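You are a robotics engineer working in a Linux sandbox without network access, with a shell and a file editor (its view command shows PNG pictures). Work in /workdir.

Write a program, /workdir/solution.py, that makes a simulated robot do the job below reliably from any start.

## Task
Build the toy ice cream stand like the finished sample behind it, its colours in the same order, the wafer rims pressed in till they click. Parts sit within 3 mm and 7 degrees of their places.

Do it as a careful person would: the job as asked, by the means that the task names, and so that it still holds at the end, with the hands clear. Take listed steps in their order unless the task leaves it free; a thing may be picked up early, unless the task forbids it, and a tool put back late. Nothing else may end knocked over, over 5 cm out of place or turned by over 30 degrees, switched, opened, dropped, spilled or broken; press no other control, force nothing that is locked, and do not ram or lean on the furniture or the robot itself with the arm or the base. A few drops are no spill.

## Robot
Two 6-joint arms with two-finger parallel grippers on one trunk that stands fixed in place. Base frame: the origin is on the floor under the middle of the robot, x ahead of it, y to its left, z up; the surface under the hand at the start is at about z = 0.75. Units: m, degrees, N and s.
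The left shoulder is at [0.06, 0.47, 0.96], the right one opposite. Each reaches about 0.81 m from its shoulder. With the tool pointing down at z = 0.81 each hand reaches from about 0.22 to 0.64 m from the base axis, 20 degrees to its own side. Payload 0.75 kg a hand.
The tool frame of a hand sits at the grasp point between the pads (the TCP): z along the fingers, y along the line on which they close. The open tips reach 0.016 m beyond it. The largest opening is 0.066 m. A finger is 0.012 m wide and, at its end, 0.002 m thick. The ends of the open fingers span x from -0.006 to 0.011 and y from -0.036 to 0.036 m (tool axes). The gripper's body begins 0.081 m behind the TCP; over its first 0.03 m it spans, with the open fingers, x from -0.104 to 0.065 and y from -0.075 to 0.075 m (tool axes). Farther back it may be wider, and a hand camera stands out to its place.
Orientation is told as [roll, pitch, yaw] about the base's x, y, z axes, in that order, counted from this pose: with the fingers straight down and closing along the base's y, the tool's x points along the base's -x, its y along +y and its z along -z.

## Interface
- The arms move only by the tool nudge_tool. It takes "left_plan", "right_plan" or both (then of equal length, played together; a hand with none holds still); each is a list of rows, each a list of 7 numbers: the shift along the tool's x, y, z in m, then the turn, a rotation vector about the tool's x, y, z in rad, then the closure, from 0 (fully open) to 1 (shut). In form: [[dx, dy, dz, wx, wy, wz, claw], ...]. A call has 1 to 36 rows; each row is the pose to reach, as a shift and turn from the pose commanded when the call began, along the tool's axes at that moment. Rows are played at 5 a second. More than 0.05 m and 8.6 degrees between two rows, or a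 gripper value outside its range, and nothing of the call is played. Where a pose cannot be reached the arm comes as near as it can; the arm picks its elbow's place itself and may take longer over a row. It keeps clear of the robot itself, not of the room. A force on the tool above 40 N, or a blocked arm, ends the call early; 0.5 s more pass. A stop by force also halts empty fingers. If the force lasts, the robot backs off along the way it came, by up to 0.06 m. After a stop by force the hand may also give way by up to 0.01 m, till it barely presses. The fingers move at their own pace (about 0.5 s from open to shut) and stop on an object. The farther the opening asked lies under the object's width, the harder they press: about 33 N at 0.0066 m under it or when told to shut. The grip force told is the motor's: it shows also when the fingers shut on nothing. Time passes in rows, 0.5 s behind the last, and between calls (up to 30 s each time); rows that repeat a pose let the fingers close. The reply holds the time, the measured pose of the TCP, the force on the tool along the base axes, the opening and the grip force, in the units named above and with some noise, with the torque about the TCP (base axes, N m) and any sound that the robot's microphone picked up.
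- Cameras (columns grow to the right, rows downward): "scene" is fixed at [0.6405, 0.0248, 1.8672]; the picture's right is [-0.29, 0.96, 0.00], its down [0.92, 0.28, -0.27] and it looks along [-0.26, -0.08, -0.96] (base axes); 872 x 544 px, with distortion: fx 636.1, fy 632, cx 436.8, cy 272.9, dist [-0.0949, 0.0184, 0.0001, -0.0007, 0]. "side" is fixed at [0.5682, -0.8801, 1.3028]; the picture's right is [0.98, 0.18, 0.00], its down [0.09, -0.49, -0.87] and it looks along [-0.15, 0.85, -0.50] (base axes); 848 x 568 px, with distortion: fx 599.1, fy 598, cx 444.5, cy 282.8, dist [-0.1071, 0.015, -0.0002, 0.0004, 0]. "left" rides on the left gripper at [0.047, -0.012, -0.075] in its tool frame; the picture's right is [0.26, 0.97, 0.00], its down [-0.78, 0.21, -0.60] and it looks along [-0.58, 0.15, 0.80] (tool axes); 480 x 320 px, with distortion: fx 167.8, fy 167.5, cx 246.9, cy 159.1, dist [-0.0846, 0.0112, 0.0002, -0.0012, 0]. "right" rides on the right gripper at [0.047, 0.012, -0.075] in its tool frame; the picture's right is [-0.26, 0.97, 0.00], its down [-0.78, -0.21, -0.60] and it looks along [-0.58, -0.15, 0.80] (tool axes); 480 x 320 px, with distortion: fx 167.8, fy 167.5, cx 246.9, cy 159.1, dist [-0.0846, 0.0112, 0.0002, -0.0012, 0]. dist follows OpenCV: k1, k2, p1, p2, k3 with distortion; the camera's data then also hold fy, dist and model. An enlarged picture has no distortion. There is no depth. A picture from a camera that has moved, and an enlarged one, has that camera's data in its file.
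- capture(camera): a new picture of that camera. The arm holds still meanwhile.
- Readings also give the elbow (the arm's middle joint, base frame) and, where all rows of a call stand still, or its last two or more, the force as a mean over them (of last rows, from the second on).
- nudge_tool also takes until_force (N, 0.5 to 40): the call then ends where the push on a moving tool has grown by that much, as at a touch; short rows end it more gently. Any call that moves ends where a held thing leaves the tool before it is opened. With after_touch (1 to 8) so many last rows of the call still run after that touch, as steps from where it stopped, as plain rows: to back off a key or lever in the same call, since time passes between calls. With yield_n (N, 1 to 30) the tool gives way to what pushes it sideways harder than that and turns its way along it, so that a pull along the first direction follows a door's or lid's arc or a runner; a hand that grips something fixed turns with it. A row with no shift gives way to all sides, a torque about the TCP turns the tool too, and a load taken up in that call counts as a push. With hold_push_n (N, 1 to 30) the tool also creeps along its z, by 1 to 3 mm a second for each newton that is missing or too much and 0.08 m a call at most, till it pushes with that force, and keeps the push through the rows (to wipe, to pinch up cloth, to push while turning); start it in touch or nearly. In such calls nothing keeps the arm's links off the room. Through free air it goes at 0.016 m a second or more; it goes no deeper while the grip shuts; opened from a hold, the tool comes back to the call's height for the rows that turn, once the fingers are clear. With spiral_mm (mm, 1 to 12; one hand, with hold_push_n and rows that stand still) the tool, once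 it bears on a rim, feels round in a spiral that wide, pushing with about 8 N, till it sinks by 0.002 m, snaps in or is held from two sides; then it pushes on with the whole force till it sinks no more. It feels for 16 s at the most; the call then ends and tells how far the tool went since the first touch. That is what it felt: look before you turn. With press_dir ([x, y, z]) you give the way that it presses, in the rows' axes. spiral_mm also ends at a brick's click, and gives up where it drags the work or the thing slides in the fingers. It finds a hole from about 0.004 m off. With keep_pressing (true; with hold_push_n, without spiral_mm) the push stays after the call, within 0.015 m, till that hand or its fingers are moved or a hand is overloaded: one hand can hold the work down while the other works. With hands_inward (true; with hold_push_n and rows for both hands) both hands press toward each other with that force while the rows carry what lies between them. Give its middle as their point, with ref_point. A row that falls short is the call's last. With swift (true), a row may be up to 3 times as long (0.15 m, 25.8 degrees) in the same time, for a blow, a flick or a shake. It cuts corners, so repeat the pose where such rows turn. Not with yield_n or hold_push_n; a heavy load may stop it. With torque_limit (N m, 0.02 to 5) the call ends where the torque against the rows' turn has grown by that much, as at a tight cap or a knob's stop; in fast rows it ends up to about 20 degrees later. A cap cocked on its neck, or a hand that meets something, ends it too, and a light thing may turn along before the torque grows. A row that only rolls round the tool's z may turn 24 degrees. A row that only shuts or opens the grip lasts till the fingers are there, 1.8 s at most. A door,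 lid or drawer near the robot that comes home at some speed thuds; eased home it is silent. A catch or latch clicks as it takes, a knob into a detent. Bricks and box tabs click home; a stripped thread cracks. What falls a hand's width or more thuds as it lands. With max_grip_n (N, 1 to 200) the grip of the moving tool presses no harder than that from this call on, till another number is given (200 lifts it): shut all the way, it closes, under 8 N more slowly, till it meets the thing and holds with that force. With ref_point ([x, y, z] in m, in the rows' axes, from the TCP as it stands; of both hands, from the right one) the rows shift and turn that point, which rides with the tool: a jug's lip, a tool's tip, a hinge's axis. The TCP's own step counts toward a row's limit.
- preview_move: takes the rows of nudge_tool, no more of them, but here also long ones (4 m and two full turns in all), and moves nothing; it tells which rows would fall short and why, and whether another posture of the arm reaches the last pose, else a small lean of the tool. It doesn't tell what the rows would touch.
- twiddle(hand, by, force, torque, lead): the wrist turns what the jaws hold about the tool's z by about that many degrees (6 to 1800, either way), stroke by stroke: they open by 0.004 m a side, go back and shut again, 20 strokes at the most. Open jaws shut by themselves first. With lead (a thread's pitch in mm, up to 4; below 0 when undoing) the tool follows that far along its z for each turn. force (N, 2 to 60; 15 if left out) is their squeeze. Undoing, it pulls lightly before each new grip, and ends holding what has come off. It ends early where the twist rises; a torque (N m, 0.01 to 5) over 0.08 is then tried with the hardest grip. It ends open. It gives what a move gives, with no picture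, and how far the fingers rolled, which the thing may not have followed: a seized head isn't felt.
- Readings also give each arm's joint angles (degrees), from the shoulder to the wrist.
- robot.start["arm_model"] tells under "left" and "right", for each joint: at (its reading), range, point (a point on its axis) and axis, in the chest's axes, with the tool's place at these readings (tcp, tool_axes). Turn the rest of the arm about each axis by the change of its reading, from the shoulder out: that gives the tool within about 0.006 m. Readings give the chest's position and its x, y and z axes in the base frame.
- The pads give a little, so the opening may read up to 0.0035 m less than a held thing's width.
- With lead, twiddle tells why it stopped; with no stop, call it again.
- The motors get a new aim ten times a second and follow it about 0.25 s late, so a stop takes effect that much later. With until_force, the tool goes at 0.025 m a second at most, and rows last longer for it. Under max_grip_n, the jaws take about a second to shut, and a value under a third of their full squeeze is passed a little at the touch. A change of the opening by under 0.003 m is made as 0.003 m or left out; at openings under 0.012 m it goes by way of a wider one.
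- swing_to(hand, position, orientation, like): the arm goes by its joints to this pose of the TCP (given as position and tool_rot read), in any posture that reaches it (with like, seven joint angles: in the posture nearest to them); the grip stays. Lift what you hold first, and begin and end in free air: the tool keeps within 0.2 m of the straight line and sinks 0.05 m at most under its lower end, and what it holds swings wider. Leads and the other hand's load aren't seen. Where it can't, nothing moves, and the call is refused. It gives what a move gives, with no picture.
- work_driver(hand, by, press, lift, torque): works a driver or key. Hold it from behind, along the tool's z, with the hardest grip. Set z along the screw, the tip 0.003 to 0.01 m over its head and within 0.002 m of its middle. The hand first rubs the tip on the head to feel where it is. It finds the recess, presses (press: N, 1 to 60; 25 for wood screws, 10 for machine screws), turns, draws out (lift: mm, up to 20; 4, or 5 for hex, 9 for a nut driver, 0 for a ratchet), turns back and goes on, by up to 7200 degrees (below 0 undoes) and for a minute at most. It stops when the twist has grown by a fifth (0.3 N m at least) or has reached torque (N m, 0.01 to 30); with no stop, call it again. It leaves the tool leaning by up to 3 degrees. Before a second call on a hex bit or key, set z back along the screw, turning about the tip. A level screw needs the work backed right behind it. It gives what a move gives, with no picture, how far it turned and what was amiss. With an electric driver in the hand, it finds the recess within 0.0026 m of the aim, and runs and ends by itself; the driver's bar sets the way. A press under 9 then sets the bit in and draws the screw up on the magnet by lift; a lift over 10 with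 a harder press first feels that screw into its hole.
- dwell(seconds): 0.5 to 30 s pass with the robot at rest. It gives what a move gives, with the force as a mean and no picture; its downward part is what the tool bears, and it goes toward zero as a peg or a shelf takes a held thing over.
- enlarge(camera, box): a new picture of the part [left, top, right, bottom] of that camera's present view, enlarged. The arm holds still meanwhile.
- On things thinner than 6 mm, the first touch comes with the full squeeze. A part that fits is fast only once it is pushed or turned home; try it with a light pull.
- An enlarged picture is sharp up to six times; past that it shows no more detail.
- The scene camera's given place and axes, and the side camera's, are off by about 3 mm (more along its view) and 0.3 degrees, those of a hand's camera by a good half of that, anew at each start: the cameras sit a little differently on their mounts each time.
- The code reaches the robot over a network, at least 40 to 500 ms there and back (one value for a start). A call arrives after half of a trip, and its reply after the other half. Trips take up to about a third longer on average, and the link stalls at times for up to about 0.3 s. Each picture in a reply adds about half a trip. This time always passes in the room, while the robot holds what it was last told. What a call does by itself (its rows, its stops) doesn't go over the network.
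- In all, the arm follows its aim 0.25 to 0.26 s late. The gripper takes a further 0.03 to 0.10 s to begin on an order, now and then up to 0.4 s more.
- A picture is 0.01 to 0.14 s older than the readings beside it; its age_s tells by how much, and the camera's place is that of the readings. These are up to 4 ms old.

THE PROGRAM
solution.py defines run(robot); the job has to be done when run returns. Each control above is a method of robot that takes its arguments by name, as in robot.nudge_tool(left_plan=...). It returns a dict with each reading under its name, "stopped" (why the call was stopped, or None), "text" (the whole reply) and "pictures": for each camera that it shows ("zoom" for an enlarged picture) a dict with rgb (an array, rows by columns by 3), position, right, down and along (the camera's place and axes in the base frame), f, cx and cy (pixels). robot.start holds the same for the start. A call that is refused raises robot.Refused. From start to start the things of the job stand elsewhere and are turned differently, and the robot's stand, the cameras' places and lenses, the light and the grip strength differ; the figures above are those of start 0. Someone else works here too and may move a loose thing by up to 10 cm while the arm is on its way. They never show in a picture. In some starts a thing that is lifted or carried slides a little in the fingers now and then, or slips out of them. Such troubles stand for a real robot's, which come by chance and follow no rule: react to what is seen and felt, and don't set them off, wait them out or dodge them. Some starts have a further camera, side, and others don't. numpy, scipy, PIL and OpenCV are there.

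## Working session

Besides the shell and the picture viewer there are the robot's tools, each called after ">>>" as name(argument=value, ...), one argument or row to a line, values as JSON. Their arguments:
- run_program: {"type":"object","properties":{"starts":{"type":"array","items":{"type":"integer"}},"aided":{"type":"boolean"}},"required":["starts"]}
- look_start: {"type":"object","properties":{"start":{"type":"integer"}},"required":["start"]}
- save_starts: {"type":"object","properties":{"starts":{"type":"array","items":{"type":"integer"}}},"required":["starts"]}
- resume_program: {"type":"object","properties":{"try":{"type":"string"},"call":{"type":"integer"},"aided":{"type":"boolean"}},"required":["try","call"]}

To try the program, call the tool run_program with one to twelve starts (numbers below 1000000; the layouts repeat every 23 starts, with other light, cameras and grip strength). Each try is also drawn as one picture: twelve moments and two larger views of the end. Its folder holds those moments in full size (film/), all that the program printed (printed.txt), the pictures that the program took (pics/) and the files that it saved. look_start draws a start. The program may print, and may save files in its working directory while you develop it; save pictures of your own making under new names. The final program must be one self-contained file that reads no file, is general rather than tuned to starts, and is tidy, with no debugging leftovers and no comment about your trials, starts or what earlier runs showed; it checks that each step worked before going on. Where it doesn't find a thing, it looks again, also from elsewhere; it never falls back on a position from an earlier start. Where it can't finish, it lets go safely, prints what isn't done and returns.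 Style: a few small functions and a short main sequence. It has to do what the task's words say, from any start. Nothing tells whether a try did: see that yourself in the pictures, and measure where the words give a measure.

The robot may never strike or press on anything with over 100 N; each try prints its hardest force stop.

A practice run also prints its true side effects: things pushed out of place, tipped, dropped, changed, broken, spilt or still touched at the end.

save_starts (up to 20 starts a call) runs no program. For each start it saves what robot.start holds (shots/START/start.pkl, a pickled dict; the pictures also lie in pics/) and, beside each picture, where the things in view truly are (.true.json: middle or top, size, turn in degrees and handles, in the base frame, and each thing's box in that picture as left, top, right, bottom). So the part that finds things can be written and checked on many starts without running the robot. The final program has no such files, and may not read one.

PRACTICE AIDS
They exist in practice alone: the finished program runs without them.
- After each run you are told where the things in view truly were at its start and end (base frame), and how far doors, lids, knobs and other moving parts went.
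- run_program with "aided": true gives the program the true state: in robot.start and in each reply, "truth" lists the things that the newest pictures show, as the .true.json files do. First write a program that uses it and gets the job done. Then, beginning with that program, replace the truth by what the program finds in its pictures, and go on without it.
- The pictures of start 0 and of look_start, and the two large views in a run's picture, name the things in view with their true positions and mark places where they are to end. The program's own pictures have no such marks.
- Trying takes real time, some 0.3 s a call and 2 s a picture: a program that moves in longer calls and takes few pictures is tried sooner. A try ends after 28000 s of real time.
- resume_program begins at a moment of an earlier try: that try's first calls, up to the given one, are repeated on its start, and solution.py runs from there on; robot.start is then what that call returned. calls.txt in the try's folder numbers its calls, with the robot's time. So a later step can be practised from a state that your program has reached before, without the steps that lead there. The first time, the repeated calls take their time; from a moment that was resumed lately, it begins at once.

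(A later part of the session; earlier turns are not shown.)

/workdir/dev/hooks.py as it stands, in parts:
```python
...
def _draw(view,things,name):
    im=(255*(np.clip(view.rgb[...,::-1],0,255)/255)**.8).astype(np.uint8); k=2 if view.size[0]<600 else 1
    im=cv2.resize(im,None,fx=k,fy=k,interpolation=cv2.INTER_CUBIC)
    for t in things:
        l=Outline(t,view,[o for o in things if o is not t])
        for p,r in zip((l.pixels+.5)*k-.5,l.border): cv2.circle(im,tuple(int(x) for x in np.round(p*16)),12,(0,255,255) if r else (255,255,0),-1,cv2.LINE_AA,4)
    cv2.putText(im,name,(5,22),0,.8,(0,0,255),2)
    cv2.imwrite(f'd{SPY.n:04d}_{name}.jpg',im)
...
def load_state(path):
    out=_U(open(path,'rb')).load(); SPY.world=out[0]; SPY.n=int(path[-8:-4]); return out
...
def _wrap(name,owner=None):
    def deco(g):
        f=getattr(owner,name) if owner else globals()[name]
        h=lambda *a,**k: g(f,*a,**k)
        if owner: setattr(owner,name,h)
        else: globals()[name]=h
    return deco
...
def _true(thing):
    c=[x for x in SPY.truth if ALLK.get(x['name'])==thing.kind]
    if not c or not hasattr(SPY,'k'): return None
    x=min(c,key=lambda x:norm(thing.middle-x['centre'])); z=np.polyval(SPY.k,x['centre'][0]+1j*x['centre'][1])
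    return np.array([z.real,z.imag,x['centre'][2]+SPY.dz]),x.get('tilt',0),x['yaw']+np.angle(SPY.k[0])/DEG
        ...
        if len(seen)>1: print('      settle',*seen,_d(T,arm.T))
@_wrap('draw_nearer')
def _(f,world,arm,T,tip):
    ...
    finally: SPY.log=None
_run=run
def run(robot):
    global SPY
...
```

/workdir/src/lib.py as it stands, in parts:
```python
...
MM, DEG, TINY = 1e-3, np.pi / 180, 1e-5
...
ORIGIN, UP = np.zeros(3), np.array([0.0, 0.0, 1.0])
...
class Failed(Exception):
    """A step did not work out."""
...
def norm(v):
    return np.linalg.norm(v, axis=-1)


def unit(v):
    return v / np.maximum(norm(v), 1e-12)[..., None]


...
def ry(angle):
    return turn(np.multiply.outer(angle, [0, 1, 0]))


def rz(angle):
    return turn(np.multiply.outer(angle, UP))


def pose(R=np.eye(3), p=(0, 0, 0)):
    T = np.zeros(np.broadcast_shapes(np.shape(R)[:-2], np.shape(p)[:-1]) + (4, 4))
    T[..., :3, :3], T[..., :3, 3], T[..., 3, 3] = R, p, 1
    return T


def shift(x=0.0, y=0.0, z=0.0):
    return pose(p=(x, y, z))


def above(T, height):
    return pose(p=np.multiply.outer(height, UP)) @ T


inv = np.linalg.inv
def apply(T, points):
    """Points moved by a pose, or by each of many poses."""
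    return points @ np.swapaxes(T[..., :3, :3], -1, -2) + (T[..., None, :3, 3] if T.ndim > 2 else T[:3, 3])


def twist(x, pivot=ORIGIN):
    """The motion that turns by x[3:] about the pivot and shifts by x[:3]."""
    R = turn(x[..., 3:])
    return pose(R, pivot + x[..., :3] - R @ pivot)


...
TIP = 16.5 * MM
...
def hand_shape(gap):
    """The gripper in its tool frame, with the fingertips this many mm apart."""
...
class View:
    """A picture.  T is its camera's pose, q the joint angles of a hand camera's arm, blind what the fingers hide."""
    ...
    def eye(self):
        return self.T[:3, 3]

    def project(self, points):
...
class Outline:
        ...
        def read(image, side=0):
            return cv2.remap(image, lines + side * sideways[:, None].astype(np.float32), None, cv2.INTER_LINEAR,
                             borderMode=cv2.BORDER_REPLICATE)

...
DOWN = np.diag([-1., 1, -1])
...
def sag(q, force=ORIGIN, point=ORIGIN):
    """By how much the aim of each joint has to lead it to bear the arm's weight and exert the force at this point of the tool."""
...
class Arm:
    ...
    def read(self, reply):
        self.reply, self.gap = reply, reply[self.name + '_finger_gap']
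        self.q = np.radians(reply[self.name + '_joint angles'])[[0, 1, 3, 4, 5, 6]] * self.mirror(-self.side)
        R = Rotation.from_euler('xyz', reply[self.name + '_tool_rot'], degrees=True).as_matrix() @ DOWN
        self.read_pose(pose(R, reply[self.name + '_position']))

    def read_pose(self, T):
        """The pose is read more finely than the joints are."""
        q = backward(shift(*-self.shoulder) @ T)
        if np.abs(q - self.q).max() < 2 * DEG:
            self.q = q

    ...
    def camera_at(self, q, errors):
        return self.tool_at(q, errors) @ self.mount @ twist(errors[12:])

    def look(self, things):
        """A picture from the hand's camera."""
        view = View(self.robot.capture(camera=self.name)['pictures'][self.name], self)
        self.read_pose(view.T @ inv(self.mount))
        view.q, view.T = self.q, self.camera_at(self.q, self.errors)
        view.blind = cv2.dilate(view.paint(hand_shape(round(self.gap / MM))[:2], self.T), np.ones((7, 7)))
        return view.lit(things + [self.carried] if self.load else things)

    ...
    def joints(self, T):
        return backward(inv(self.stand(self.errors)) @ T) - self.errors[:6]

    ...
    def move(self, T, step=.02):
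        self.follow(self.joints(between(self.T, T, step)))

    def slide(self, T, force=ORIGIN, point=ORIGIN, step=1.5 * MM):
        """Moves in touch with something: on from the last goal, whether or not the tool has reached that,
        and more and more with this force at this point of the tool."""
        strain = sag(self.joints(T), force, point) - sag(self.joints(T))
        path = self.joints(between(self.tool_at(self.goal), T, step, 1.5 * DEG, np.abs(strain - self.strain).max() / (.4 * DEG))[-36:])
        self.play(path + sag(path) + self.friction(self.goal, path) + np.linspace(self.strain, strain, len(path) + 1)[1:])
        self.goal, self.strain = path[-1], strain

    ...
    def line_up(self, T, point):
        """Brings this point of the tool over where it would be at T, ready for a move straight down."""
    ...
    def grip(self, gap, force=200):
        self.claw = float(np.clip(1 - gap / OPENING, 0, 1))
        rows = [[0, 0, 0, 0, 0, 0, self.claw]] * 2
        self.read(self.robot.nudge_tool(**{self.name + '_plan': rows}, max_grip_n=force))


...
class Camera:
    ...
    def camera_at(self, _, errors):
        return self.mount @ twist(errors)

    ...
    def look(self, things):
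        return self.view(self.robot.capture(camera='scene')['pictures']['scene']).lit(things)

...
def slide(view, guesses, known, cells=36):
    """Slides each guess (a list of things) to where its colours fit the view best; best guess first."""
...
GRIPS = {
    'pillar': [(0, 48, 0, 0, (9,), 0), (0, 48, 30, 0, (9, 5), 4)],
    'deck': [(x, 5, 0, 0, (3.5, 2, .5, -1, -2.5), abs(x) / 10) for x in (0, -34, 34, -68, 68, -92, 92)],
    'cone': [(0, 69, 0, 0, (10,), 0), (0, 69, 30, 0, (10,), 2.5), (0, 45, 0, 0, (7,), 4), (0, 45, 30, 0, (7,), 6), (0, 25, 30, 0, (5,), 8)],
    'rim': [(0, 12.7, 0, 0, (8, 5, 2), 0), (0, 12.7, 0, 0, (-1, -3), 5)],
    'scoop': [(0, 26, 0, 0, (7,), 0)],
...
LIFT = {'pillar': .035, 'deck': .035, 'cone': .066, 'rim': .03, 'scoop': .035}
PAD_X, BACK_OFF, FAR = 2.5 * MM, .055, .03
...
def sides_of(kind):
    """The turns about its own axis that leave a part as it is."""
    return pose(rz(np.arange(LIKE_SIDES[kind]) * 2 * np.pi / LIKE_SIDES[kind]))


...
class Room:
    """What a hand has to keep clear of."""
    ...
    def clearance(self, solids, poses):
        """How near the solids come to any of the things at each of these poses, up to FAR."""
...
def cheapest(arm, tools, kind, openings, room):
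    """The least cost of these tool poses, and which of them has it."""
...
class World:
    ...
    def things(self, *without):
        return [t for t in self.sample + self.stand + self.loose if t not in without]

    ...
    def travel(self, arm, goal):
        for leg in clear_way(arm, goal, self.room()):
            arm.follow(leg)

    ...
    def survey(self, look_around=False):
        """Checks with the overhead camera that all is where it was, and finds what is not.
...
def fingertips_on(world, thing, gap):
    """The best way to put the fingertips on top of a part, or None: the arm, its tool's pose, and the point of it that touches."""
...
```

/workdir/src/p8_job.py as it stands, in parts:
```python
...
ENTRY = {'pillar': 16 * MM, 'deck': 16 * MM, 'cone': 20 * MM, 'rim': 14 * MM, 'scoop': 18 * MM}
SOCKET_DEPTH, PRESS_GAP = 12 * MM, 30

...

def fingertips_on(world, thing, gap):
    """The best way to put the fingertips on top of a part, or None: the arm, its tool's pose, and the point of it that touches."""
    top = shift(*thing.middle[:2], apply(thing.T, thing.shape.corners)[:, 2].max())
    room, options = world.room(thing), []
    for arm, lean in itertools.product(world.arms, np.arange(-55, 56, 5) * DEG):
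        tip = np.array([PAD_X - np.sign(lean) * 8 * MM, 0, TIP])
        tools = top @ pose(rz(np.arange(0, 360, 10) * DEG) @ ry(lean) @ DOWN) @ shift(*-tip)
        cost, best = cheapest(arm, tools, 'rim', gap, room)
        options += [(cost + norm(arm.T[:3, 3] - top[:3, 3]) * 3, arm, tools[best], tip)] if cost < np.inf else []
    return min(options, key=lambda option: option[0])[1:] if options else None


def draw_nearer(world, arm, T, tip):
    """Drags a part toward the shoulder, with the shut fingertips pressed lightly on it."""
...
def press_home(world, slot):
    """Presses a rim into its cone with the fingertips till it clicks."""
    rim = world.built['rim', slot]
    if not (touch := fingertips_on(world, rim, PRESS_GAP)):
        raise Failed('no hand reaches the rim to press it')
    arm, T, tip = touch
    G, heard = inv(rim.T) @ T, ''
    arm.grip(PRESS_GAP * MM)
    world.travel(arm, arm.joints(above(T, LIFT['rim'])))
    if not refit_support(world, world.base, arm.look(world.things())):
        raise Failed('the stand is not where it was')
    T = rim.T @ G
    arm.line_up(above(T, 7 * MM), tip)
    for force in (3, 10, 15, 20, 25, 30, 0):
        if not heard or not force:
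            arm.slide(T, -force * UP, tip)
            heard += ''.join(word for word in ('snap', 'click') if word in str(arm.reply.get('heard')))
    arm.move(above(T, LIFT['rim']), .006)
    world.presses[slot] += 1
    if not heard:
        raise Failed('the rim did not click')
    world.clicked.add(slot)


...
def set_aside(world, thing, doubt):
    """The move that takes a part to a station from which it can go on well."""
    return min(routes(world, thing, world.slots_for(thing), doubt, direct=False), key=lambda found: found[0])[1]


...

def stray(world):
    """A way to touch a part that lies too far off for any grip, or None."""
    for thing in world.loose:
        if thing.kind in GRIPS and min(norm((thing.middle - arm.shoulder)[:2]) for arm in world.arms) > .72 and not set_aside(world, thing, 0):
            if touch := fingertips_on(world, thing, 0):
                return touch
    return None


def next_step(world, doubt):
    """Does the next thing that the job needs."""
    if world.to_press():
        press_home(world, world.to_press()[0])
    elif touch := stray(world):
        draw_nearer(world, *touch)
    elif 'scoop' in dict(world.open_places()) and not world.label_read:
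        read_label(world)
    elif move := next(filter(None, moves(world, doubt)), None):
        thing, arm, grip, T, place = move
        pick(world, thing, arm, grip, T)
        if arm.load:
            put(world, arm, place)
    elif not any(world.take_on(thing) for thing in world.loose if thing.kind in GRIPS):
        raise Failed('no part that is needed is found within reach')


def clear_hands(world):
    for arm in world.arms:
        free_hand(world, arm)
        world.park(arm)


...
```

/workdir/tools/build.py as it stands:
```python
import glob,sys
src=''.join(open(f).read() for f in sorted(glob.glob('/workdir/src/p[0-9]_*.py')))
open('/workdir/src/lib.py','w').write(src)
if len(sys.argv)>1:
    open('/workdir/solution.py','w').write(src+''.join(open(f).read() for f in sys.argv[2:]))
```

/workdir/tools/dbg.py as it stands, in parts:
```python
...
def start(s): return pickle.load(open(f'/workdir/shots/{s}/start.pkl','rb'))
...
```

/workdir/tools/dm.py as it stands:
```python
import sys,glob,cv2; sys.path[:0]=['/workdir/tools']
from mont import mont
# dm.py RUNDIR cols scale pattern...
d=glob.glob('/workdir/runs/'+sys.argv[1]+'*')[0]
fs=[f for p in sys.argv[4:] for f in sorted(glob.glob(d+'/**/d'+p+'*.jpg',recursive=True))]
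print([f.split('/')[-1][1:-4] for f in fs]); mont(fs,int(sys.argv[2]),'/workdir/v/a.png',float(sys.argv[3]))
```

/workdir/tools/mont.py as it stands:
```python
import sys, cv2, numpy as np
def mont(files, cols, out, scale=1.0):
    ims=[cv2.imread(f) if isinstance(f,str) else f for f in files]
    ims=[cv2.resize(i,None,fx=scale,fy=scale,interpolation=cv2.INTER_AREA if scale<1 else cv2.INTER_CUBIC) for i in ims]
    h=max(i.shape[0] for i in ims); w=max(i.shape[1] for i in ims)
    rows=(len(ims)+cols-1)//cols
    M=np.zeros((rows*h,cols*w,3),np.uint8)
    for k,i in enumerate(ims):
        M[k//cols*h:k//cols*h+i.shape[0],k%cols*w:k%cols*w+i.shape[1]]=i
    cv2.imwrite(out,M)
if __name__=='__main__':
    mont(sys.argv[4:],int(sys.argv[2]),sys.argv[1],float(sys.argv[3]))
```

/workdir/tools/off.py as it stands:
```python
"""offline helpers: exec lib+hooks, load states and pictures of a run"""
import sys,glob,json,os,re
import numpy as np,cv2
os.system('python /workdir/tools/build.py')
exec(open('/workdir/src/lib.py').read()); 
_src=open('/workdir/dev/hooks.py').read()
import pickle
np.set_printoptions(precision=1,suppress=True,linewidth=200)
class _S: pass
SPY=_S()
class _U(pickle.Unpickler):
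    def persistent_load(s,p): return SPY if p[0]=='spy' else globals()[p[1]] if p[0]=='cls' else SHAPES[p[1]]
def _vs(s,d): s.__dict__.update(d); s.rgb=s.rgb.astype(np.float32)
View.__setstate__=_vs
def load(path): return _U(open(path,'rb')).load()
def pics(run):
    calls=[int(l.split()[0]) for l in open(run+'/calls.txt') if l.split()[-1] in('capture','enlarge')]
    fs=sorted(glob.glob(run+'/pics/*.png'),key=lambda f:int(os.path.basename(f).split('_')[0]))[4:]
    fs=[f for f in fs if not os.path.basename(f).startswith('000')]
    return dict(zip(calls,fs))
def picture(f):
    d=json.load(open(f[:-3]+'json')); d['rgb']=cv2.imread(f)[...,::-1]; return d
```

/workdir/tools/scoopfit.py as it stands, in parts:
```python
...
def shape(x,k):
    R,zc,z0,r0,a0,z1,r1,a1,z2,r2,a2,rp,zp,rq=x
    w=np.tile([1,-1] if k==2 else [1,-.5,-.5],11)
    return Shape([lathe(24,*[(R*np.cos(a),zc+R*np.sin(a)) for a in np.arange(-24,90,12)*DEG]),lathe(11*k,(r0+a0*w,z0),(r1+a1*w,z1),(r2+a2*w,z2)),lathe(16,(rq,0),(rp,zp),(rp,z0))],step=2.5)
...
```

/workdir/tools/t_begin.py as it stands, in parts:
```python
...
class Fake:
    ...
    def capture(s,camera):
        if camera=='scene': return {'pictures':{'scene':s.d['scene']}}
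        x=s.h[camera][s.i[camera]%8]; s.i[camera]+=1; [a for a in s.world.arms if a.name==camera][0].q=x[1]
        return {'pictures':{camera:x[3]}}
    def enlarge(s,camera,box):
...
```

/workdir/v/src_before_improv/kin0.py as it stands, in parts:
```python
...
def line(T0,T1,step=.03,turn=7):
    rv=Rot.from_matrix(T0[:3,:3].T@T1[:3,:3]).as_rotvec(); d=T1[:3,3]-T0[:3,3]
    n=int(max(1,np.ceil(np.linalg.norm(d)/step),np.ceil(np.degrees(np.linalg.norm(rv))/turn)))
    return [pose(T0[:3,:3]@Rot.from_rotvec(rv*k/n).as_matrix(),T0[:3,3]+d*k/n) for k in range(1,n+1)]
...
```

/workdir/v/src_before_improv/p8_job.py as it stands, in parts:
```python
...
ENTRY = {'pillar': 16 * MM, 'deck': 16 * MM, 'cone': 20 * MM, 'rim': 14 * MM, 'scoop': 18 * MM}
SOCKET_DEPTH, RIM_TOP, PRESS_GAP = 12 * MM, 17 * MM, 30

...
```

```bash
cd /workdir && head -50 runs/044_start12/log.txt | cut -c1-220
```

```text
   #75 survey new: [] missing []
      TRUE base [0.527, 0.054, 0.758] -88.0
#75 DRAW right [642.8  -4.2 799.4] q [ 36.4  66.1  42.8  31.8  21.  -43.6]
   #76 shut (7,) 0.4
      #77 tip [ 2.7  4.2 39. ] tool 55 F [-9.8 -5.5  1.4]
      #78 tip [ 3.1  4.8 14.1] tool 55 F [-9.7 -6.3  3.1]
      #79 tip [ 4.1  3.4 11.8] tool 55 F [ 7.5  5.5 -2.4]
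      #80 tip [4.1 1.9 9.9] tool 55 F [ 8.8  4.5 -2.9]
      #81 tip [3.7 1.6 8.3] tool 55 F [ 5.3  2.8 -3.1]
      #82 tip [3.1 1.7 8.1] tool 55 F [ 5.1  3.6 -4.1]
      #83 tip [4.4 2.2 9.1] tool 55 F [-4.4 -2.6  1.8]
      #84 tip [-28.7 -25.9  -4.8] tool 54 F [ 6.8  4.7 -5.2]
      #85 tip [-27.1 -28.3   1.1] tool 54 F [ 4.9  4.4 -4.9]
   #88 survey new: [] missing []
      TRUE base [0.527, 0.054, 0.758] -88.0
#88 t=217 cpu=19 PICK cone brown [558.6 206.9 761.1] tilt 72 left IMPROV [ 0.  69.   9.4 -1.1  7.8 81.1] w 50.5 tool 21 q [ -20.7   58.7   50.6  -22.3   66.7 -156.8]
   #93 refit cone [ 0.2 -0.1  0.4][-0.1 -0.  -0. ] share 0.89   ERR[ 1.1  0.1 -0.5] -0.4 -
   #95 refit cone [ 0.  -0.   0.1][-0.1 -0.  -0. ] share 0.84   ERR[ 1.1  0.  -0.4] -0.5 -
      settle [1.7 3.5 4.4][-0.2 -0.2  0.4] [0.7 1.7 1.2][-0.2  0.   0.3] [0.2 0.8 1. ][-0.1  0.1  0.2]
   #99 shut (7,) 47.8
   #100 shut (200,) 44.8
      swung edges 0.84 vs 0.67 ERR[-2.2 -0.5 -2.7] 0.2 - !!
   #102 in_hand gap 44.8/50.5 [-1.1  1.8  2.8][ 6.6 -0.8  4.9] share 0.65  ERR[-2.2 -0.5 -2.7] 0.2 - !!
#102 PUT None [473.3 374.6 750.8]
   #107 in_hand gap 44.8/50.5 [ 0.2  0.1 -0.5][0.2 0.1 0.2] share 0.93  ERR[ 2.6  1.7 -1.7] 0.4 - !!
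   #107 lower q [-23.2  13.9 120.6  37.8  50.5  -4.6] tool 29
      #108 at [-0.9  1.  20.3][-0.2  0.4  0.2] F [ 2.1 -0.3  1.9]
      #109 at [ 0.2  1.5 19.7][0.2 0.  0.1] F [-1.3  1.1  2.3]
      #110 at [ 0.5  0.4 20.1][ 0.2 -0.2 -0.1] F [ 2.5  0.1 -0.8]
      #111 at [-2.3  1.1 -2.3][0.1 0.2 0.2] F [ 0.2 -2.2  3.9]
   #112 in_hand gap 44.8/50.5 [ 0.2 -0.1 -0.3][ 0.5  0.1 -0.1] share 1.00  ERR[ 2.   1.4 -2.5] -0.5 - !!
   sits_at True [-2.9  1.1 -2.1][-0.2  0.4  0.4]
   #118 refit cone [-1.4 -0.4  1.9][ 1.  -1.2 -0.4] share 0.99   ERR[ 0.5  1.  -0.7] -0.3 -
   #119 survey new: [] missing []
      TRUE base [0.527, 0.054, 0.758] -88.0
#119 t=283 cpu=29 PICK pillar red [ 444.5 -114.2  790. ] tilt 0 right usual [  0  48   0   0   9 -20] w 23.8 tool 20 q [ 36.5  43.7  75.   19.1  61.  -95. ]
   #123 refit pillar [0.2 0.2 0. ][-0.  -0.   0.4] share 0.96   ERR[ 0.3 -0.4 -0. ] 0.1 -0.4
      settle [  3.4 -11.9  27. ][-0.2  0.2 -0.6] [4.1 0.3 4. ][ 0.5 -0.5 -0.1] [ 1.8 -0.4 -0.6][ 0.1 -0.1 -0. ]
   #126 refit pillar [-0.1 -0.1  0. ][-0. -0.  0.] share 0.97   ERR[ 0.2 -0.5 -0. ] 0.1 -0.3
      settle [-0.1 -2.4  0.9][-0.2  0.5 -0.2] [ 1.4 -1.2  1.1][ 0.2  0.  -0.3] [ 1.3 -0.8  0.3][ 0.2  0.  -0.3] [ 1.2 -0.3  0.3][ 0.2 -0.1 -0.1]
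   #131 shut (7,) 23.6
   #132 shut (200,) 22.8
   #134 in_hand gap 22.8/23.8 [-1.8 -0.8 -0.1][ 0.2 -1.2  0.1] share 0.88  ERR[-0.4  0.2  0.7] -0.1 -0.3
#134 PUT base [531.3 -56.1 753.8]
   #138 in_hand gap 22.8/23.8 [0.1 0.  0.2][-0.   0.1  0. ] share 0.96  ERR[0.9 0.9 0.1] -0.8 -0.5
   #138 refit base [-0.1  0.3 -0. ][0.  0.  0.1] share 0.82   ERR[ 0.5  0.1 -0.2] 0.0 0.5
   #138 lower q [43.5 51.4 51.9 -7.4 58.4  9.9] tool 19
      #139 at [ 1.9  3.8 12.6][10.3 -5.1 -0.4] F [ 7.9  6.7 -3.4]
      #140 at [ 2.4  5.  16.1][10.7 -5.5 -0. ] F [ 6.1  6.1 -2.7]
      #141 at [ 3.6  4.9 14.9][10.9 -6.1 -0. ] F [1.7 1.2 1.1]
```

```bash
cd /workdir && cat > dev/x9.py <<'E'
def experiment(robot):
    world,*_=load_state('/workdir/runs/035_start12/pick0074.pkl')
    world.survey()
    s=[t for t in world.loose if t.kind=='scoop' and t.colour=='green'][0]
    arm,T,tip=fingertips_on(world,s,0)
    SPY.log='press'; SPY.T=shift(*apply(T,tip))
    def snap():
        v=arm.look(world.things()); _draw(v,[s],'h')
        sv=View(robot.start['pictures']['side']) if 'side' in robot.start.get('pictures',{}) else View(robot.capture(camera='side')['pictures']['side'])
        p=sv.project(s.middle); r=robot.enlarge(camera='side',box=[int(p[0]-90),int(p[1]-80),int(p[0]+90),int(p[1]+40)])
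        cv2.imwrite(f'd{SPY.n:04d}_s.jpg',r['pictures']['zoom']['rgb'][...,::-1])
        print('  ',_true(s)[0]*1000,'q',arm.q/DEG,'aim',arm.aim/DEG,'want',arm.joints(T)/DEG,'sag',sag(arm.q)/DEG)
    inward = unit((arm.shoulder - T[:3, 3]) * [1, 1, 0])
    arm.grip(0, 7)
    world.travel(arm, arm.joints(above(T, LIFT['rim']))); snap()
    arm.line_up(above(T, 7 * MM), tip); snap()
    for distance in (0, .015,.04):
        arm.slide(shift(*distance * inward) @ T, -3 * UP, tip); snap()
E
python tools/build.py x dev/hooks.py dev/x9.py
```

```text
(no output)
```

>>> resume_program(
  try="035_start12",
  call=74,
  aided=true,
)

```text
start 12: the program ran to its end; ended at 211 s after 26 calls; force stops 0; side effects: none; picture: runs/045_start12/film.png
truly, at the start (base frame, m): stand base middle [0.527, 0.054, 0.758], turned -88.0 degrees; cone deck middle [0.382, 0.045, 0.755], turned 90.0 degrees; stand pillar middle [0.445, -0.112, 0.79], turned -61.0 degrees; stand pillar middle [0.294, 0.018, 0.79], turned -27.0 degrees; wafer cone middle [0.558, 0.209, 0.762], turned 87.0 degrees; ice cream scoop middle [0.316, -0.18, 0.776], turned -166.0 degrees; wafer cone middle [0.589, 0.499, 0.762], turned 109.0 degrees; ice cream scoop middle [0.636, 0.094, 0.776], turned 168.0 degrees; wafer cone middle [0.381, 0.016, 0.772], turned -176.0 degrees; ice cream scoop middle [0.418, -0.259, 0.776], turned 3.0 degrees; wafer rim middle [0.337, 0.431, 0.758], turned -75.0 degrees; wafer rim middle [0.342, 0.291, 0.758], turned -108.0 degrees; wafer rim middle [0.429, 0.272, 0.758], turned -88.0 degrees; wooden cone stand middle [0.545, 0.355, 0.783], turned -88.0 degrees; peg board middle [0.537, -0.25, 0.759], turned -90.0 degrees
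truly, at the end (base frame, m): stand base middle [0.527, 0.054, 0.758], turned -88.0 degrees; cone deck middle [0.382, 0.045, 0.755], turned 90.0 degrees; stand pillar middle [0.445, -0.112, 0.79], turned -61.0 degrees; stand pillar middle [0.294, 0.018, 0.79], turned -27.0 degrees; wafer cone middle [0.558, 0.209, 0.762], turned 87.0 degrees; ice cream scoop middle [0.316, -0.18, 0.776], turned -166.0 degrees; wafer cone middle [0.589, 0.499, 0.762], turned 109.0 degrees; ice cream scoop middle [0.646, -0.003, 0.773], turned -74.0 degrees; wafer cone middle [0.381, 0.016, 0.772], turned -176.0 degrees; ice cream scoop middle [0.418, -0.259, 0.776], turned 3.0 degrees; wafer rim middle [0.337, 0.431, 0.758], turned -75.0 degrees; wafer rim middle [0.342, 0.291, 0.758], turned -108.0 degrees; wafer rim middle [0.429, 0.272, 0.758], turned -88.0 degrees; approved sample middle [0.752, 0.05, 0.846], turned -90.0 degrees; peg board middle [0.537, -0.25, 0.759], turned -90.0 degrees; wooden cone stand middle [0.545, 0.355, 0.783], turned -88.0 degrees

END calls 100 clock 210.2 cpu 1
```

```bash
cd /workdir && head -50 runs/045_start12/log.txt | cut -c1-260; python tools/dm.py 045 3 .6 '*_s' '*_h'
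```

```text
   #75 survey new: [] missing []
      TRUE base [0.527, 0.054, 0.758] -88.0
   #76 shut (7,) 0.4
      #77 tip [ 2.4  3.4 38.7] tool 55 F [-9.6 -5.2  1.2]
   [642.8  -4.3 774. ] q [ 36.5  62.3  44.   27.4  22.9 -38.5] aim [ 36.8  61.7  42.6  27.8  23.  -38.7] want [ 36.4  66.1  42.8  31.8  21.  -43.6] sag [ 0.  -1.3 -0.5  0.1 -0.2  0. ]
      #81 tip [ 4.5  4.4 14.5] tool 55 F [-9.3 -4.   2.8]
      #82 tip [ 4.4  4.  13.6] tool 55 F [ 7.7  4.7 -1.5]
      #83 tip [3.  1.7 7. ] tool 55 F [ 8.9  4.6 -3.6]
      #84 tip [1.8 1.9 5.9] tool 54 F [-1.8 -0.9 -2. ]
      #85 tip [1.8 2.  6.6] tool 54 F [ 8.2  4.1 -3.3]
   [642.8  -4.3 774. ] q [ 36.3  65.5  43.6  31.3  21.4 -43. ] aim [ 36.7  63.7  42.8  31.2  21.2 -42.8] want [ 36.4  66.1  42.8  31.8  21.  -43.6] sag [ 0.  -1.3 -0.5  0.1 -0.2  0. ]
      #89 tip [4.3 1.5 8.8] tool 55 F [-4.  -2.3  1.5]
   [642.8  -4.3 774. ] q [ 36.3  65.5  43.6  30.9  20.7 -43.7] aim [ 36.4  65.7  42.2  31.9  20.9 -43.8] want [ 36.4  66.1  42.8  31.8  21.  -43.6] sag [ 0.  -1.3 -0.5  0.1 -0.2  0. ]
      #93 tip [-10.3  -9.7  -3.8] tool 54 F [ 9.4  6.4 -4.8]
   [645.8  -5.3 773. ] q [ 36.1  62.   52.8  40.7  17.3 -53.7] aim [ 36.1  60.4  52.2  40.7  17.3 -53.2] want [ 36.4  66.1  42.8  31.8  21.  -43.6] sag [ 0.  -1.3 -0.5  0.1 -0.2  0. ]
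      #97 tip [-27.7 -25.9  -2.4] tool 54 F [ 6.4  4.2 -5.3]
   [645.8  -5.3 773. ] q [ 35.9  56.3  64.3  58.2  13.5 -71.8] aim [ 35.8  54.6  64.1  59.1  13.6 -72.2] want [ 36.4  66.1  42.8  31.8  21.  -43.6] sag [ 0.  -1.2 -0.5  0.1 -0.1  0. ]
['0075_survey', '0080_s', '0088_s', '0092_s', '0096_s', '0100_s', '0078_h', '0086_h', '0090_h', '0094_h', '0098_h']
```

View /workdir/v/a.png

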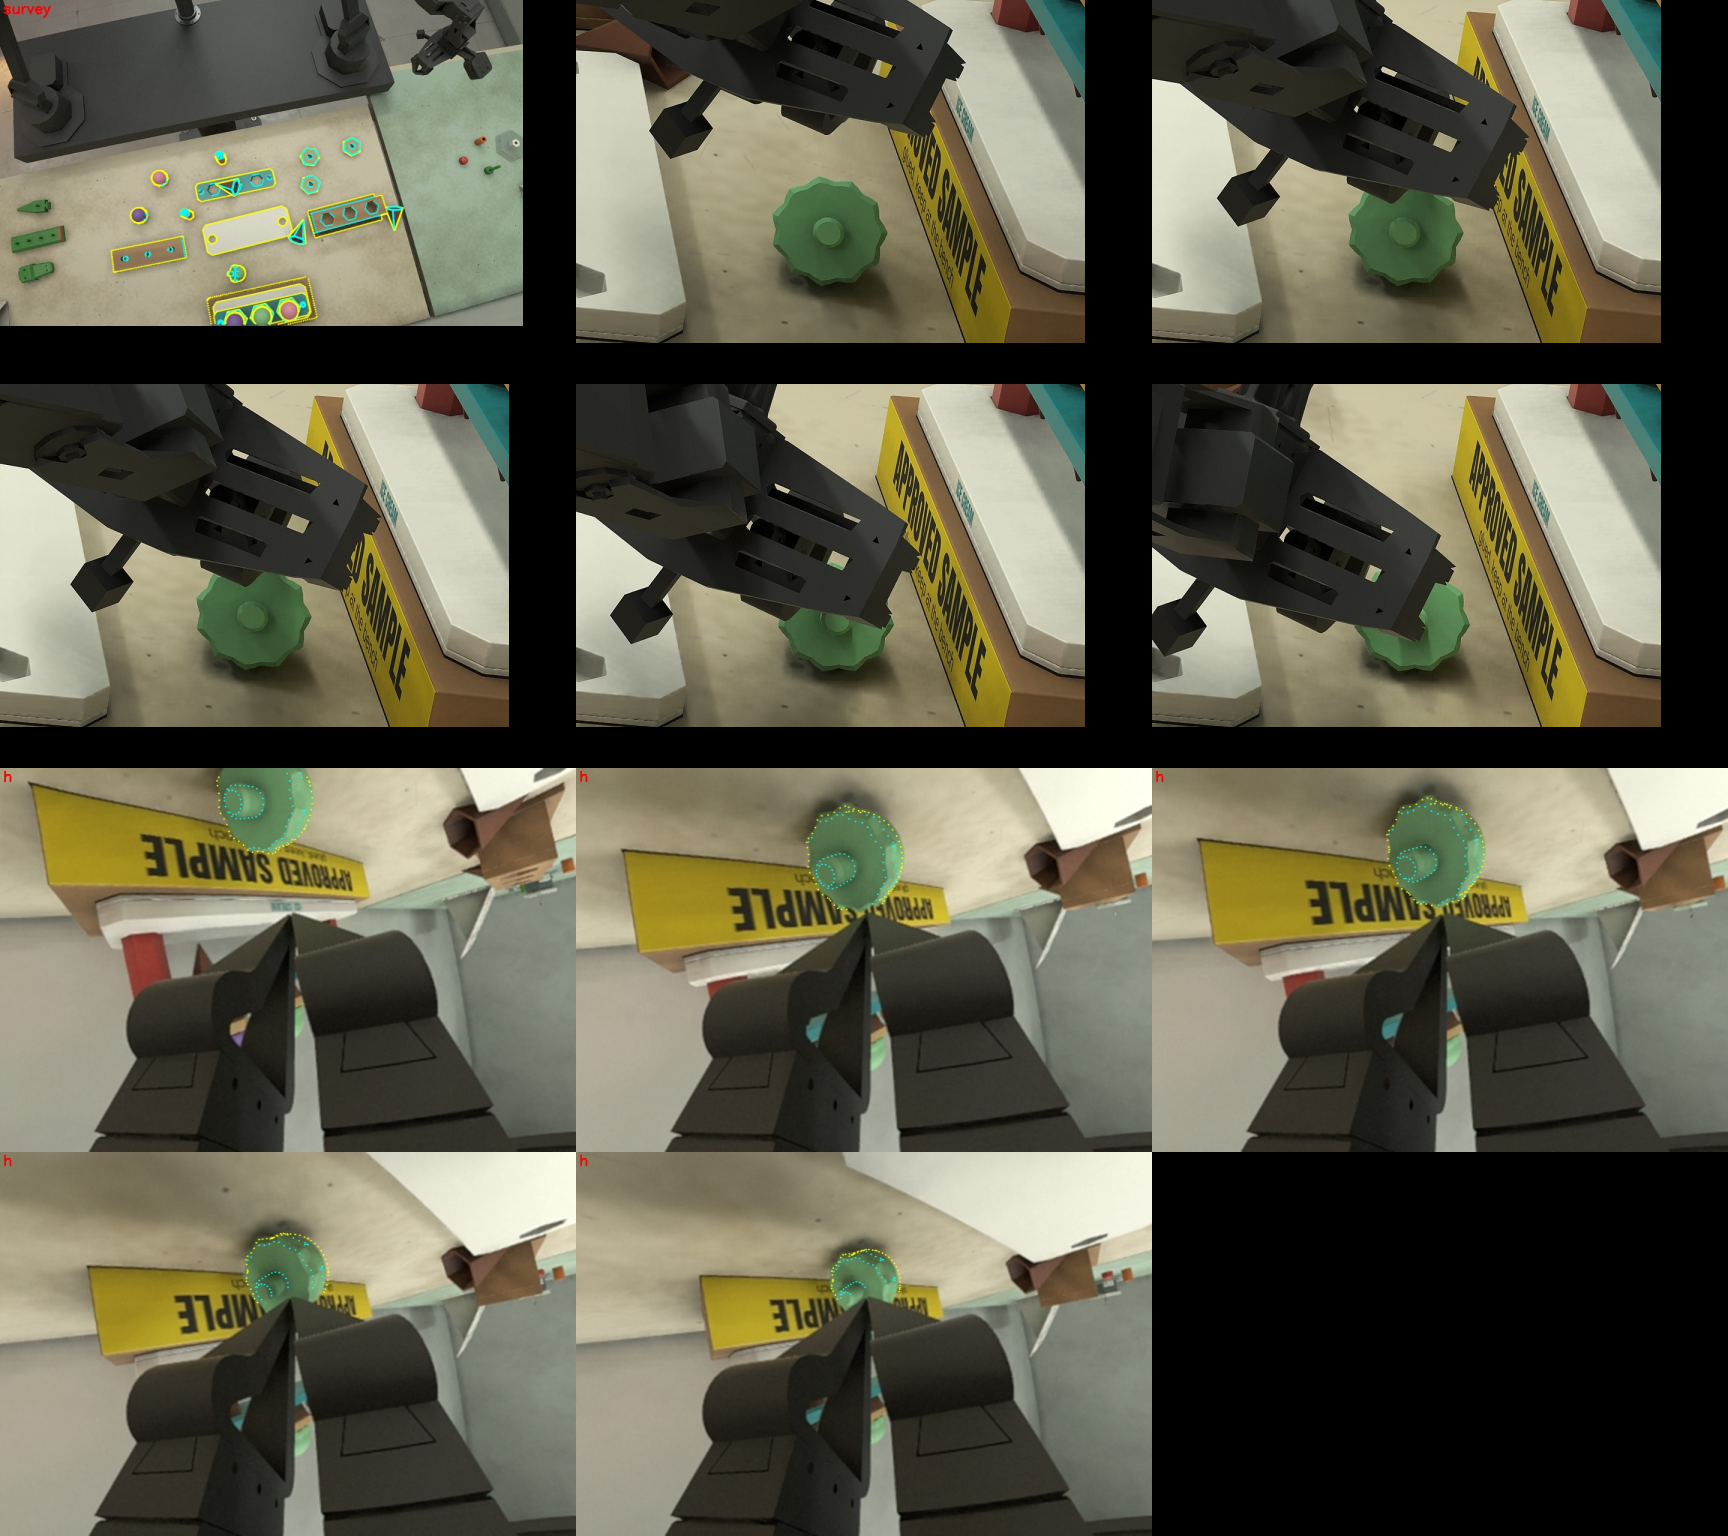

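```bash
cd /workdir && cat > /tmp/a.py <<'E'
exec(open('/workdir/tools/off.py').read())
w,*_=load('runs/035_start12/pick0074.pkl')
s=[t for t in w.loose if t.kind=='scoop' and t.colour=='green'][0]
arm=w.arms[1]; P=sorted(glob.glob('runs/045_start12/pics/*right.png')); print(P[-5:]); ims=[]
for f in P[-4:-2]:
    v=View(picture(f),arm); arm.q=np.radians([36.3,65.5,43.6,30.9,20.7,-43.7]); arm.read_pose(v.T@inv(arm.mount)); v.T=arm.camera_at(arm.q,arm.errors)
    print(arm.q/DEG, apply(arm.T,np.array([[.0105,0,TIP],[-.0005,0,TIP]]))*1000, Room([s]).clearance(hand_shape(0),arm.T[None]), apply(s.T,s.shape.corners)[apply(s.T,s.shape.corners)[:,2].argmax()]*1000)
    p=v.project(apply(arm.T,np.array([.0105,0,TIP]))); c=p.astype(int); k=8
    im=cv2.resize(np.clip(v.rgb[c[1]-45:c[1]+35,c[0]-50:c[0]+50,::-1]*1.6,0,255).astype(np.uint8),None,fx=k,fy=k,interpolation=cv2.INTER_CUBIC)
    for so in hand_shape(0)[:4]:
        for e in so.edges:
            a,b=((v.project(apply(arm.T,e[:2]))-c+[50.5,45.5])*k).astype(int); cv2.line(im,tuple(a.tolist()),tuple(b.tolist()),(0,255,255),1)
    ims.append(im)
cv2.imwrite('v/a.png',np.hstack(ims))
E
python /tmp/a.py
```

```text
['runs/045_start12/pics/101_right.png', 'runs/045_start12/pics/109_right.png', 'runs/045_start12/pics/113_right.png', 'runs/045_start12/pics/118_right.png', 'runs/045_start12/pics/122_right.png']
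[ 36.3  65.5  43.6  31.3  21.4 -43. ] [[640.8  -5.8 799.5]
 [644.9  -0.9 808.5]] [0.] [649.9  -2.8 799.4]
[ 36.3  65.5  43.6  30.9  20.7 -43.7] [[643.6  -6.7 801.3]
 [647.5  -1.7 810.3]] [0.] [649.9  -2.8 799.4]
```

View /workdir/v/a.png

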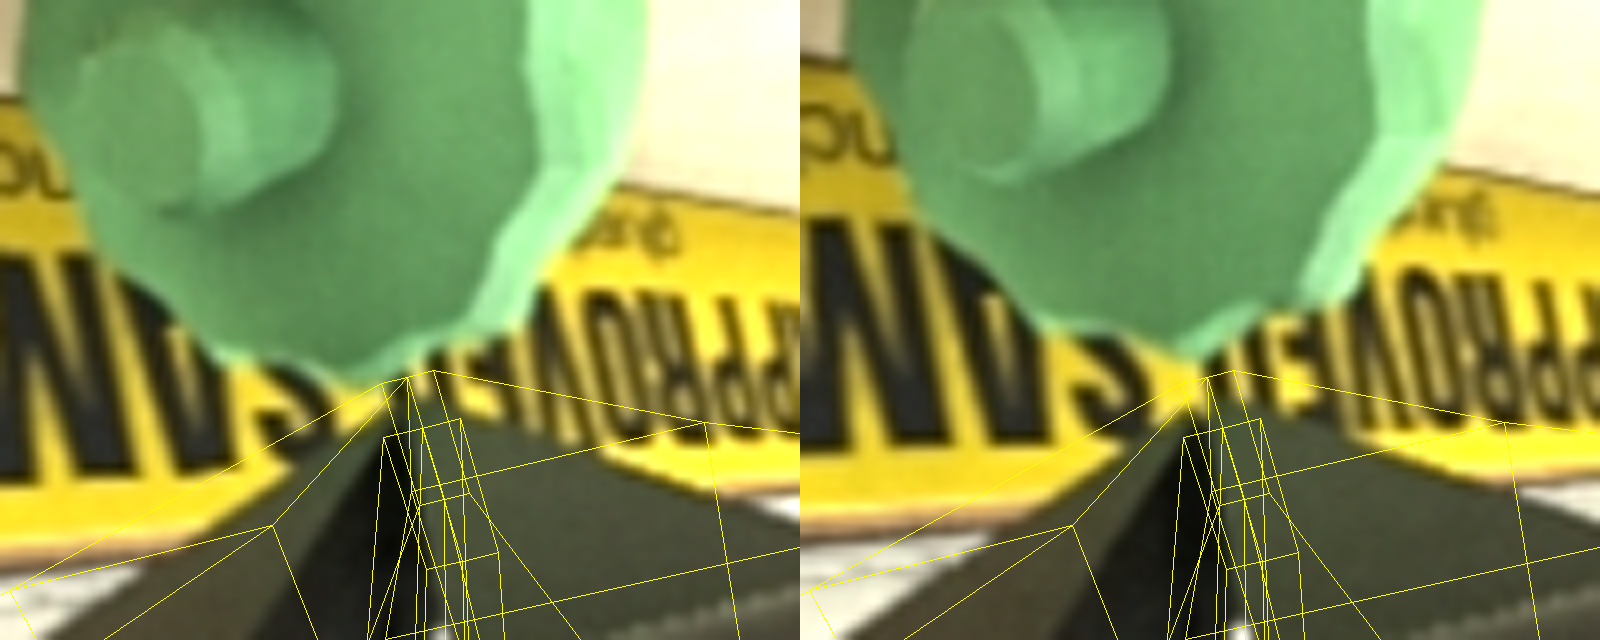

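```bash
cd /workdir && python - <<'E'
import sys; sys.path.insert(0,'tools'); from sub import sub
sub('src/p8_job.py',(("def fingertips_on(world, thing, gap):","    G, heard = inv(rim.T) @ T, ''"),'''def fingertips_on(world, rim):
    """The best way to put the fingertips on a rim: the arm, its tool's pose, and the point of it that touches."""
    room, options = world.room(rim), []
    for arm, lean in itertools.product(world.arms, np.arange(-50, 51, 10) * DEG):
        tip = np.array([PAD_X - np.sign(lean) * 8 * MM, 0, TIP])
        tools = above(rim.T, RIM_TOP) @ sides_of('scoop') @ pose(ry(lean) @ DOWN) @ shift(*-tip)
        cost, best = cheapest(arm, tools, 'rim', PRESS_GAP, room)
        options += [(cost + norm(arm.T[:3, 3] - rim.middle) * 3, arm, tools[best], tip)] if cost < np.inf else []
    if not options:
        raise Failed('no hand reaches the rim to press it')
    return min(options, key=lambda option: option[0])[1:]


def press_home(world, slot):
    """Presses a rim into its cone with the fingertips till it clicks."""
    rim = world.built['rim', slot]
    arm, T, tip = fingertips_on(world, rim)
'''),
("SOCKET_DEPTH, PRESS_GAP = 12 * MM, 30","SOCKET_DEPTH, RIM_TOP, PRESS_GAP = 12 * MM, 17 * MM, 30"),
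(("def stray(world):","def next_step(world, doubt):"),'''def sweeps(world):
    """For parts too far off for any grip: an arm, and the poses between which its fingertips push one toward the other arm."""
    for thing in world.loose:
        if thing.kind in GRIPS and min(norm(thing.middle - arm.shoulder) for arm in world.arms) > .74 and not set_aside(world, thing, 0):
            room = world.room(thing)
            for short, arm, lean, roll in itertools.product(np.arange(-5, 16, 5) * MM, world.arms, range(45, 61, 5), (0, np.pi)):
                x, y, _ = thing.middle - arm.shoulder
                tool = shift(*thing.middle) @ pose(rz(np.arctan2(y, x))) @ shift(-short, 0, 6 * MM) @ pose(ry(-lean * DEG) @ DOWN @ rz(roll))
                swings = np.array([thing.shape.radius + 5 * MM, -15 * MM]) * arm.side / np.hypot(x, y)
                ends = twist(np.outer(swings, np.eye(6)[5]), arm.shoulder) @ tool @ shift(-PAD_X, 0, -TIP)
                if all(cheapest(arm, T[None], 'rim', 0, room)[0] < np.inf for T in ends):
                    yield arm, ends


def shove(world, arm, ends):
    start, end = ends
    arm.grip(0, 7)
    world.travel(arm, arm.joints(above(start, LIFT['rim'])))
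    for T in (start, end, above(end, LIFT['rim'])):
        arm.move(T, .004)


'''),
("    elif touch := stray(world):\n        draw_nearer(world, *touch)\n","    elif sweep := next(sweeps(world), None):\n        shove(world, *sweep)\n"))
s=open('dev/hooks.py').read()
a=s.index("@_wrap('draw_nearer')"); b=s.index("_run=run\n")
s=s[:a]+"""@_wrap('shove')
def _(f,world,arm,ends):
    print(f'#{SPY.n} SHOVE',arm.name,*apply(ends,np.array([[PAD_X,0,TIP]]))*1000,'q',arm.joints(ends[0])/DEG); SPY.log='press'; SPY.T=np.eye(4)
    try: return f(world,arm,ends)
    finally: SPY.log=None
"""+s[b:]
open('dev/hooks.py','w').write(s)
E
cat > dev/x9.py <<'E'
def experiment(robot):
    world,*_=load_state('/workdir/runs/035_start12/pick0074.pkl')
    for k in range(3):
        world.survey()
        next_step(world,0); clear_hands(world)
    world.survey()
E
python tools/build.py x dev/hooks.py dev/x9.py; grep -n "def press_home" -A24 src/p8_job.py
```

```text
207:def press_home(world, slot):
208-    """Presses a rim into its cone with the fingertips till it clicks."""
209-    rim = world.built['rim', slot]
210-    arm, T, tip = fingertips_on(world, rim)
211-    G, heard = inv(rim.T) @ T, ''
212-    arm.grip(PRESS_GAP * MM)
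213-    world.travel(arm, arm.joints(above(T, LIFT['rim'])))
214-    if not refit_support(world, world.base, arm.look(world.things())):
215-        raise Failed('the stand is not where it was')
216-    T = rim.T @ G
217-    arm.line_up(above(T, 7 * MM), tip)
218-    for force in (3, 10, 15, 20, 25, 30, 0):
219-        if not heard or not force:
220-            arm.slide(T, -force * UP, tip)
221-            heard += ''.join(word for word in ('snap', 'click') if word in str(arm.reply.get('heard')))
222-    arm.move(above(T, LIFT['rim']), .006)
223-    world.presses[slot] += 1
224-    if not heard:
225-        raise Failed('the rim did not click')
226-    world.clicked.add(slot)
227-
228-
229-def read_label(world):
230-    """The sample's label faces the robot.  A base that shows its blank side instead gets the colours the other way round."""
231-    def marks():
```

>>> resume_program(
  try="035_start12",
  call=74,
  aided=true,
)

```text
start 12: the program ran to its end; ended at 326 s after 73 calls; force stops 0; side effects: none; picture: runs/046_start12/film.png
truly, at the start (base frame, m): stand base middle [0.527, 0.054, 0.758], turned -88.0 degrees; cone deck middle [0.382, 0.045, 0.755], turned 90.0 degrees; stand pillar middle [0.445, -0.112, 0.79], turned -61.0 degrees; stand pillar middle [0.294, 0.018, 0.79], turned -27.0 degrees; wafer cone middle [0.558, 0.209, 0.762], turned 87.0 degrees; ice cream scoop middle [0.316, -0.18, 0.776], turned -166.0 degrees; wafer cone middle [0.589, 0.499, 0.762], turned 109.0 degrees; ice cream scoop middle [0.636, 0.094, 0.776], turned 168.0 degrees; wafer cone middle [0.381, 0.016, 0.772], turned -176.0 degrees; ice cream scoop middle [0.418, -0.259, 0.776], turned 3.0 degrees; wafer rim middle [0.337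, 0.431, 0.758], turned -75.0 degrees; wafer rim middle [0.342, 0.291, 0.758], turned -108.0 degrees; wafer rim middle [0.429, 0.272, 0.758], turned -88.0 degrees; wooden cone stand middle [0.545, 0.355, 0.783], turned -88.0 degrees; peg board middle [0.537, -0.25, 0.759], turned -90.0 degrees
truly, at the end (base frame, m): stand base middle [0.527, 0.054, 0.758], turned -88.0 degrees; cone deck middle [0.382, 0.045, 0.755], turned 90.0 degrees; stand pillar middle [0.445, -0.112, 0.79], turned -61.0 degrees; stand pillar middle [0.294, 0.018, 0.79], turned -27.0 degrees; wafer cone middle [0.294, 0.199, 0.762], turned 28.0 degrees; ice cream scoop middle [0.316, -0.18, 0.776], turned -166.0 degrees; wafer cone middle [0.589, 0.499, 0.762], turned 109.0 degrees; ice cream scoop middle [0.29, -0.252, 0.773], turned 38.0 degrees; wafer cone middle [0.381, 0.016, 0.772], turned -176.0 degrees; ice cream scoop middle [0.418, -0.259, 0.776], turned 3.0 degrees; wafer rim middle [0.337, 0.431, 0.758], turned -75.0 degrees; wafer rim middle [0.342, 0.291, 0.758], turned -108.0 degrees; wafer rim middle [0.429, 0.272, 0.758], turned -88.0 degrees; crocodile tail middle [0.324, -0.6, 0.77], turned -94.0 degrees; crocodile back middle [0.427, -0.59, 0.768], turned -88.0 degrees; wheel axle middle [0.307, -0.79, 0.772], turned -86.0 degrees

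END calls 147 clock 325.4 cpu 25
```

```bash
cd /workdir && grep -v -E " at \[|settle" runs/046_start12/log.txt | head -40 | cut -c1-220
```

```text
   #75 survey new: [] missing []
      TRUE base [0.527, 0.054, 0.758] -88.0
#75 SHOVE left [[662.2  20.7 780.1]] [[633.2 -15.8 780.1]] q [-36.5  68.3  40.2   0.1  20.9  -1.7]
   #76 shut (7,) 0.4
      #77 tip [673.3  10.9 958.7] tool 61 F [-9.3  7.8 -0.6]
      #78 tip [664.5  23.8 807.4] tool 50 F [-10.6   7.4   2.3]
      #79 tip [667.   23.3 784.2] tool 51 F [-6.6  5.9  3.5]
      #80 tip [634.5 -10.2 774.8] tool 50 F [-6.   5.1  0.7]
      #81 tip [632.3 -13.6 798.8] tool 49 F [ 5.2 -4.6 -3.3]
   #85 survey new: [('scoop', [626.0, -37.0, 774.0], 116)] missing []
      TRUE base [0.527, 0.054, 0.758] -88.0
#85 t=212 cpu=15 PICK cone brown [558.6 206.9 761.1] tilt 72 left IMPROV [ 0.  69.  11.9 -0.4  6.  78.9] w 51.1 tool 18 q [ -21.6   59.7   47.5  -18.7   69.5 -160.9]
   #92 refit cone [ 0.2 -0.1  0.4][-0.1 -0.1 -0. ] share 0.92   ERR[ 0.6 -0.1 -0.4] -0.4 -
   #95 refit cone [ 0.  -0.   0.2][-0.1 -0.  -0. ] share 0.77   ERR[ 0.6 -0.1 -0.2] -0.5 -
   #98 shut (7,) 49.4
   #99 shut (200,) 45.0
   #101 in_hand gap 45.0/51.1 [-1.7  2.1  2.6][ 7.4 -0.1  2.9] share 1.00  ERR[-2.4  0.2 -3. ] 0.3 - !!
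#101 PUT None [290.  230.9 750.8]
   #103 in_hand gap 45.0/51.1 [ 0.1 -0.2 -0.1][-0.4  0.4 -0.7] share 0.84  ERR[-2.5  1.3 -1.9] -0.5 - !!
   #103 lower q [ -40.9   25.4   99.8  -22.5   70.6 -120.4] tool 26
   #108 in_hand gap 45.0/51.1 [ 0.3  0.1 -0.4][ 0.6 -0.1  0.5] share 0.94  ERR[-2.5  1.2 -1.5] -0.6 - !!
   sits_at True [ 1.8  0.6 -1.1][-0.4 -1.  -0.8]
   #114 refit cone [ 3.3 -0.9  1.3][ 0.4  0.2 -0.4] share 0.95   ERR[ 0.6  0.3 -0.3] -0.3 -
   #115 survey new: [] missing []
      TRUE base [0.527, 0.054, 0.758] -88.0
#115 t=267 cpu=22 PICK scoop green [625.5 -36.6 774.3] tilt 116 right IMPROV [  0.   25.6  -3.4  -8.2   4.  135.1] w 48.1 tool 39 q [36.5 65.5 42.8  7.  33.6 96.6]
   #120 refit scoop [ 0.  -0.  -0.7][-0.1  0.3 -0. ] share 0.96   ERR[-0.2  0.4  0.5] 0.4 -
   #123 refit scoop [ 0.  0. -0.][0.  0.1 0. ] share 0.94   ERR[-0.2  0.4  0.5] 0.4 -
   #130 shut (7,) 47.0
   #131 shut (200,) 46.2
   #133 in_hand gap 46.2/48.1 [ 0.1 -0.5  2.2][5.7 0.  3. ] share 0.93  ERR[-0.1  0.6 -0.1] 0.1 -
#133 PUT None [ 287.2 -229.1  785.6]
   #137 in_hand gap 46.2/48.1 [-0.1 -0.1 -0. ][-1.9  0.4 -1.8] share 0.97  ERR[-0.6 -0.1  1.2] 0.2 -
   #137 lower q [ 51.   19.9 114.6 -13.9  61.9 -30.8] tool 18
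   #140 in_hand gap 46.2/48.1 [ 0.   0.  -0.1][-0.1 -0.   0.2] share 0.94  ERR[-0.2 -0.2  1.6] 0.1 -
   sits_at True [-1.4 -1.4  0.1][-0.2 -0.3 -0.1]
   #146 refit scoop [ 1.9 -0.3 -1.2][ 0.4  0.4 -1.3] share 0.92   ERR[ 0.2 -0.4  0.2] 0.5 -
   #147 survey new: [] missing []
      TRUE base [0.527, 0.054, 0.758] -88.0
```

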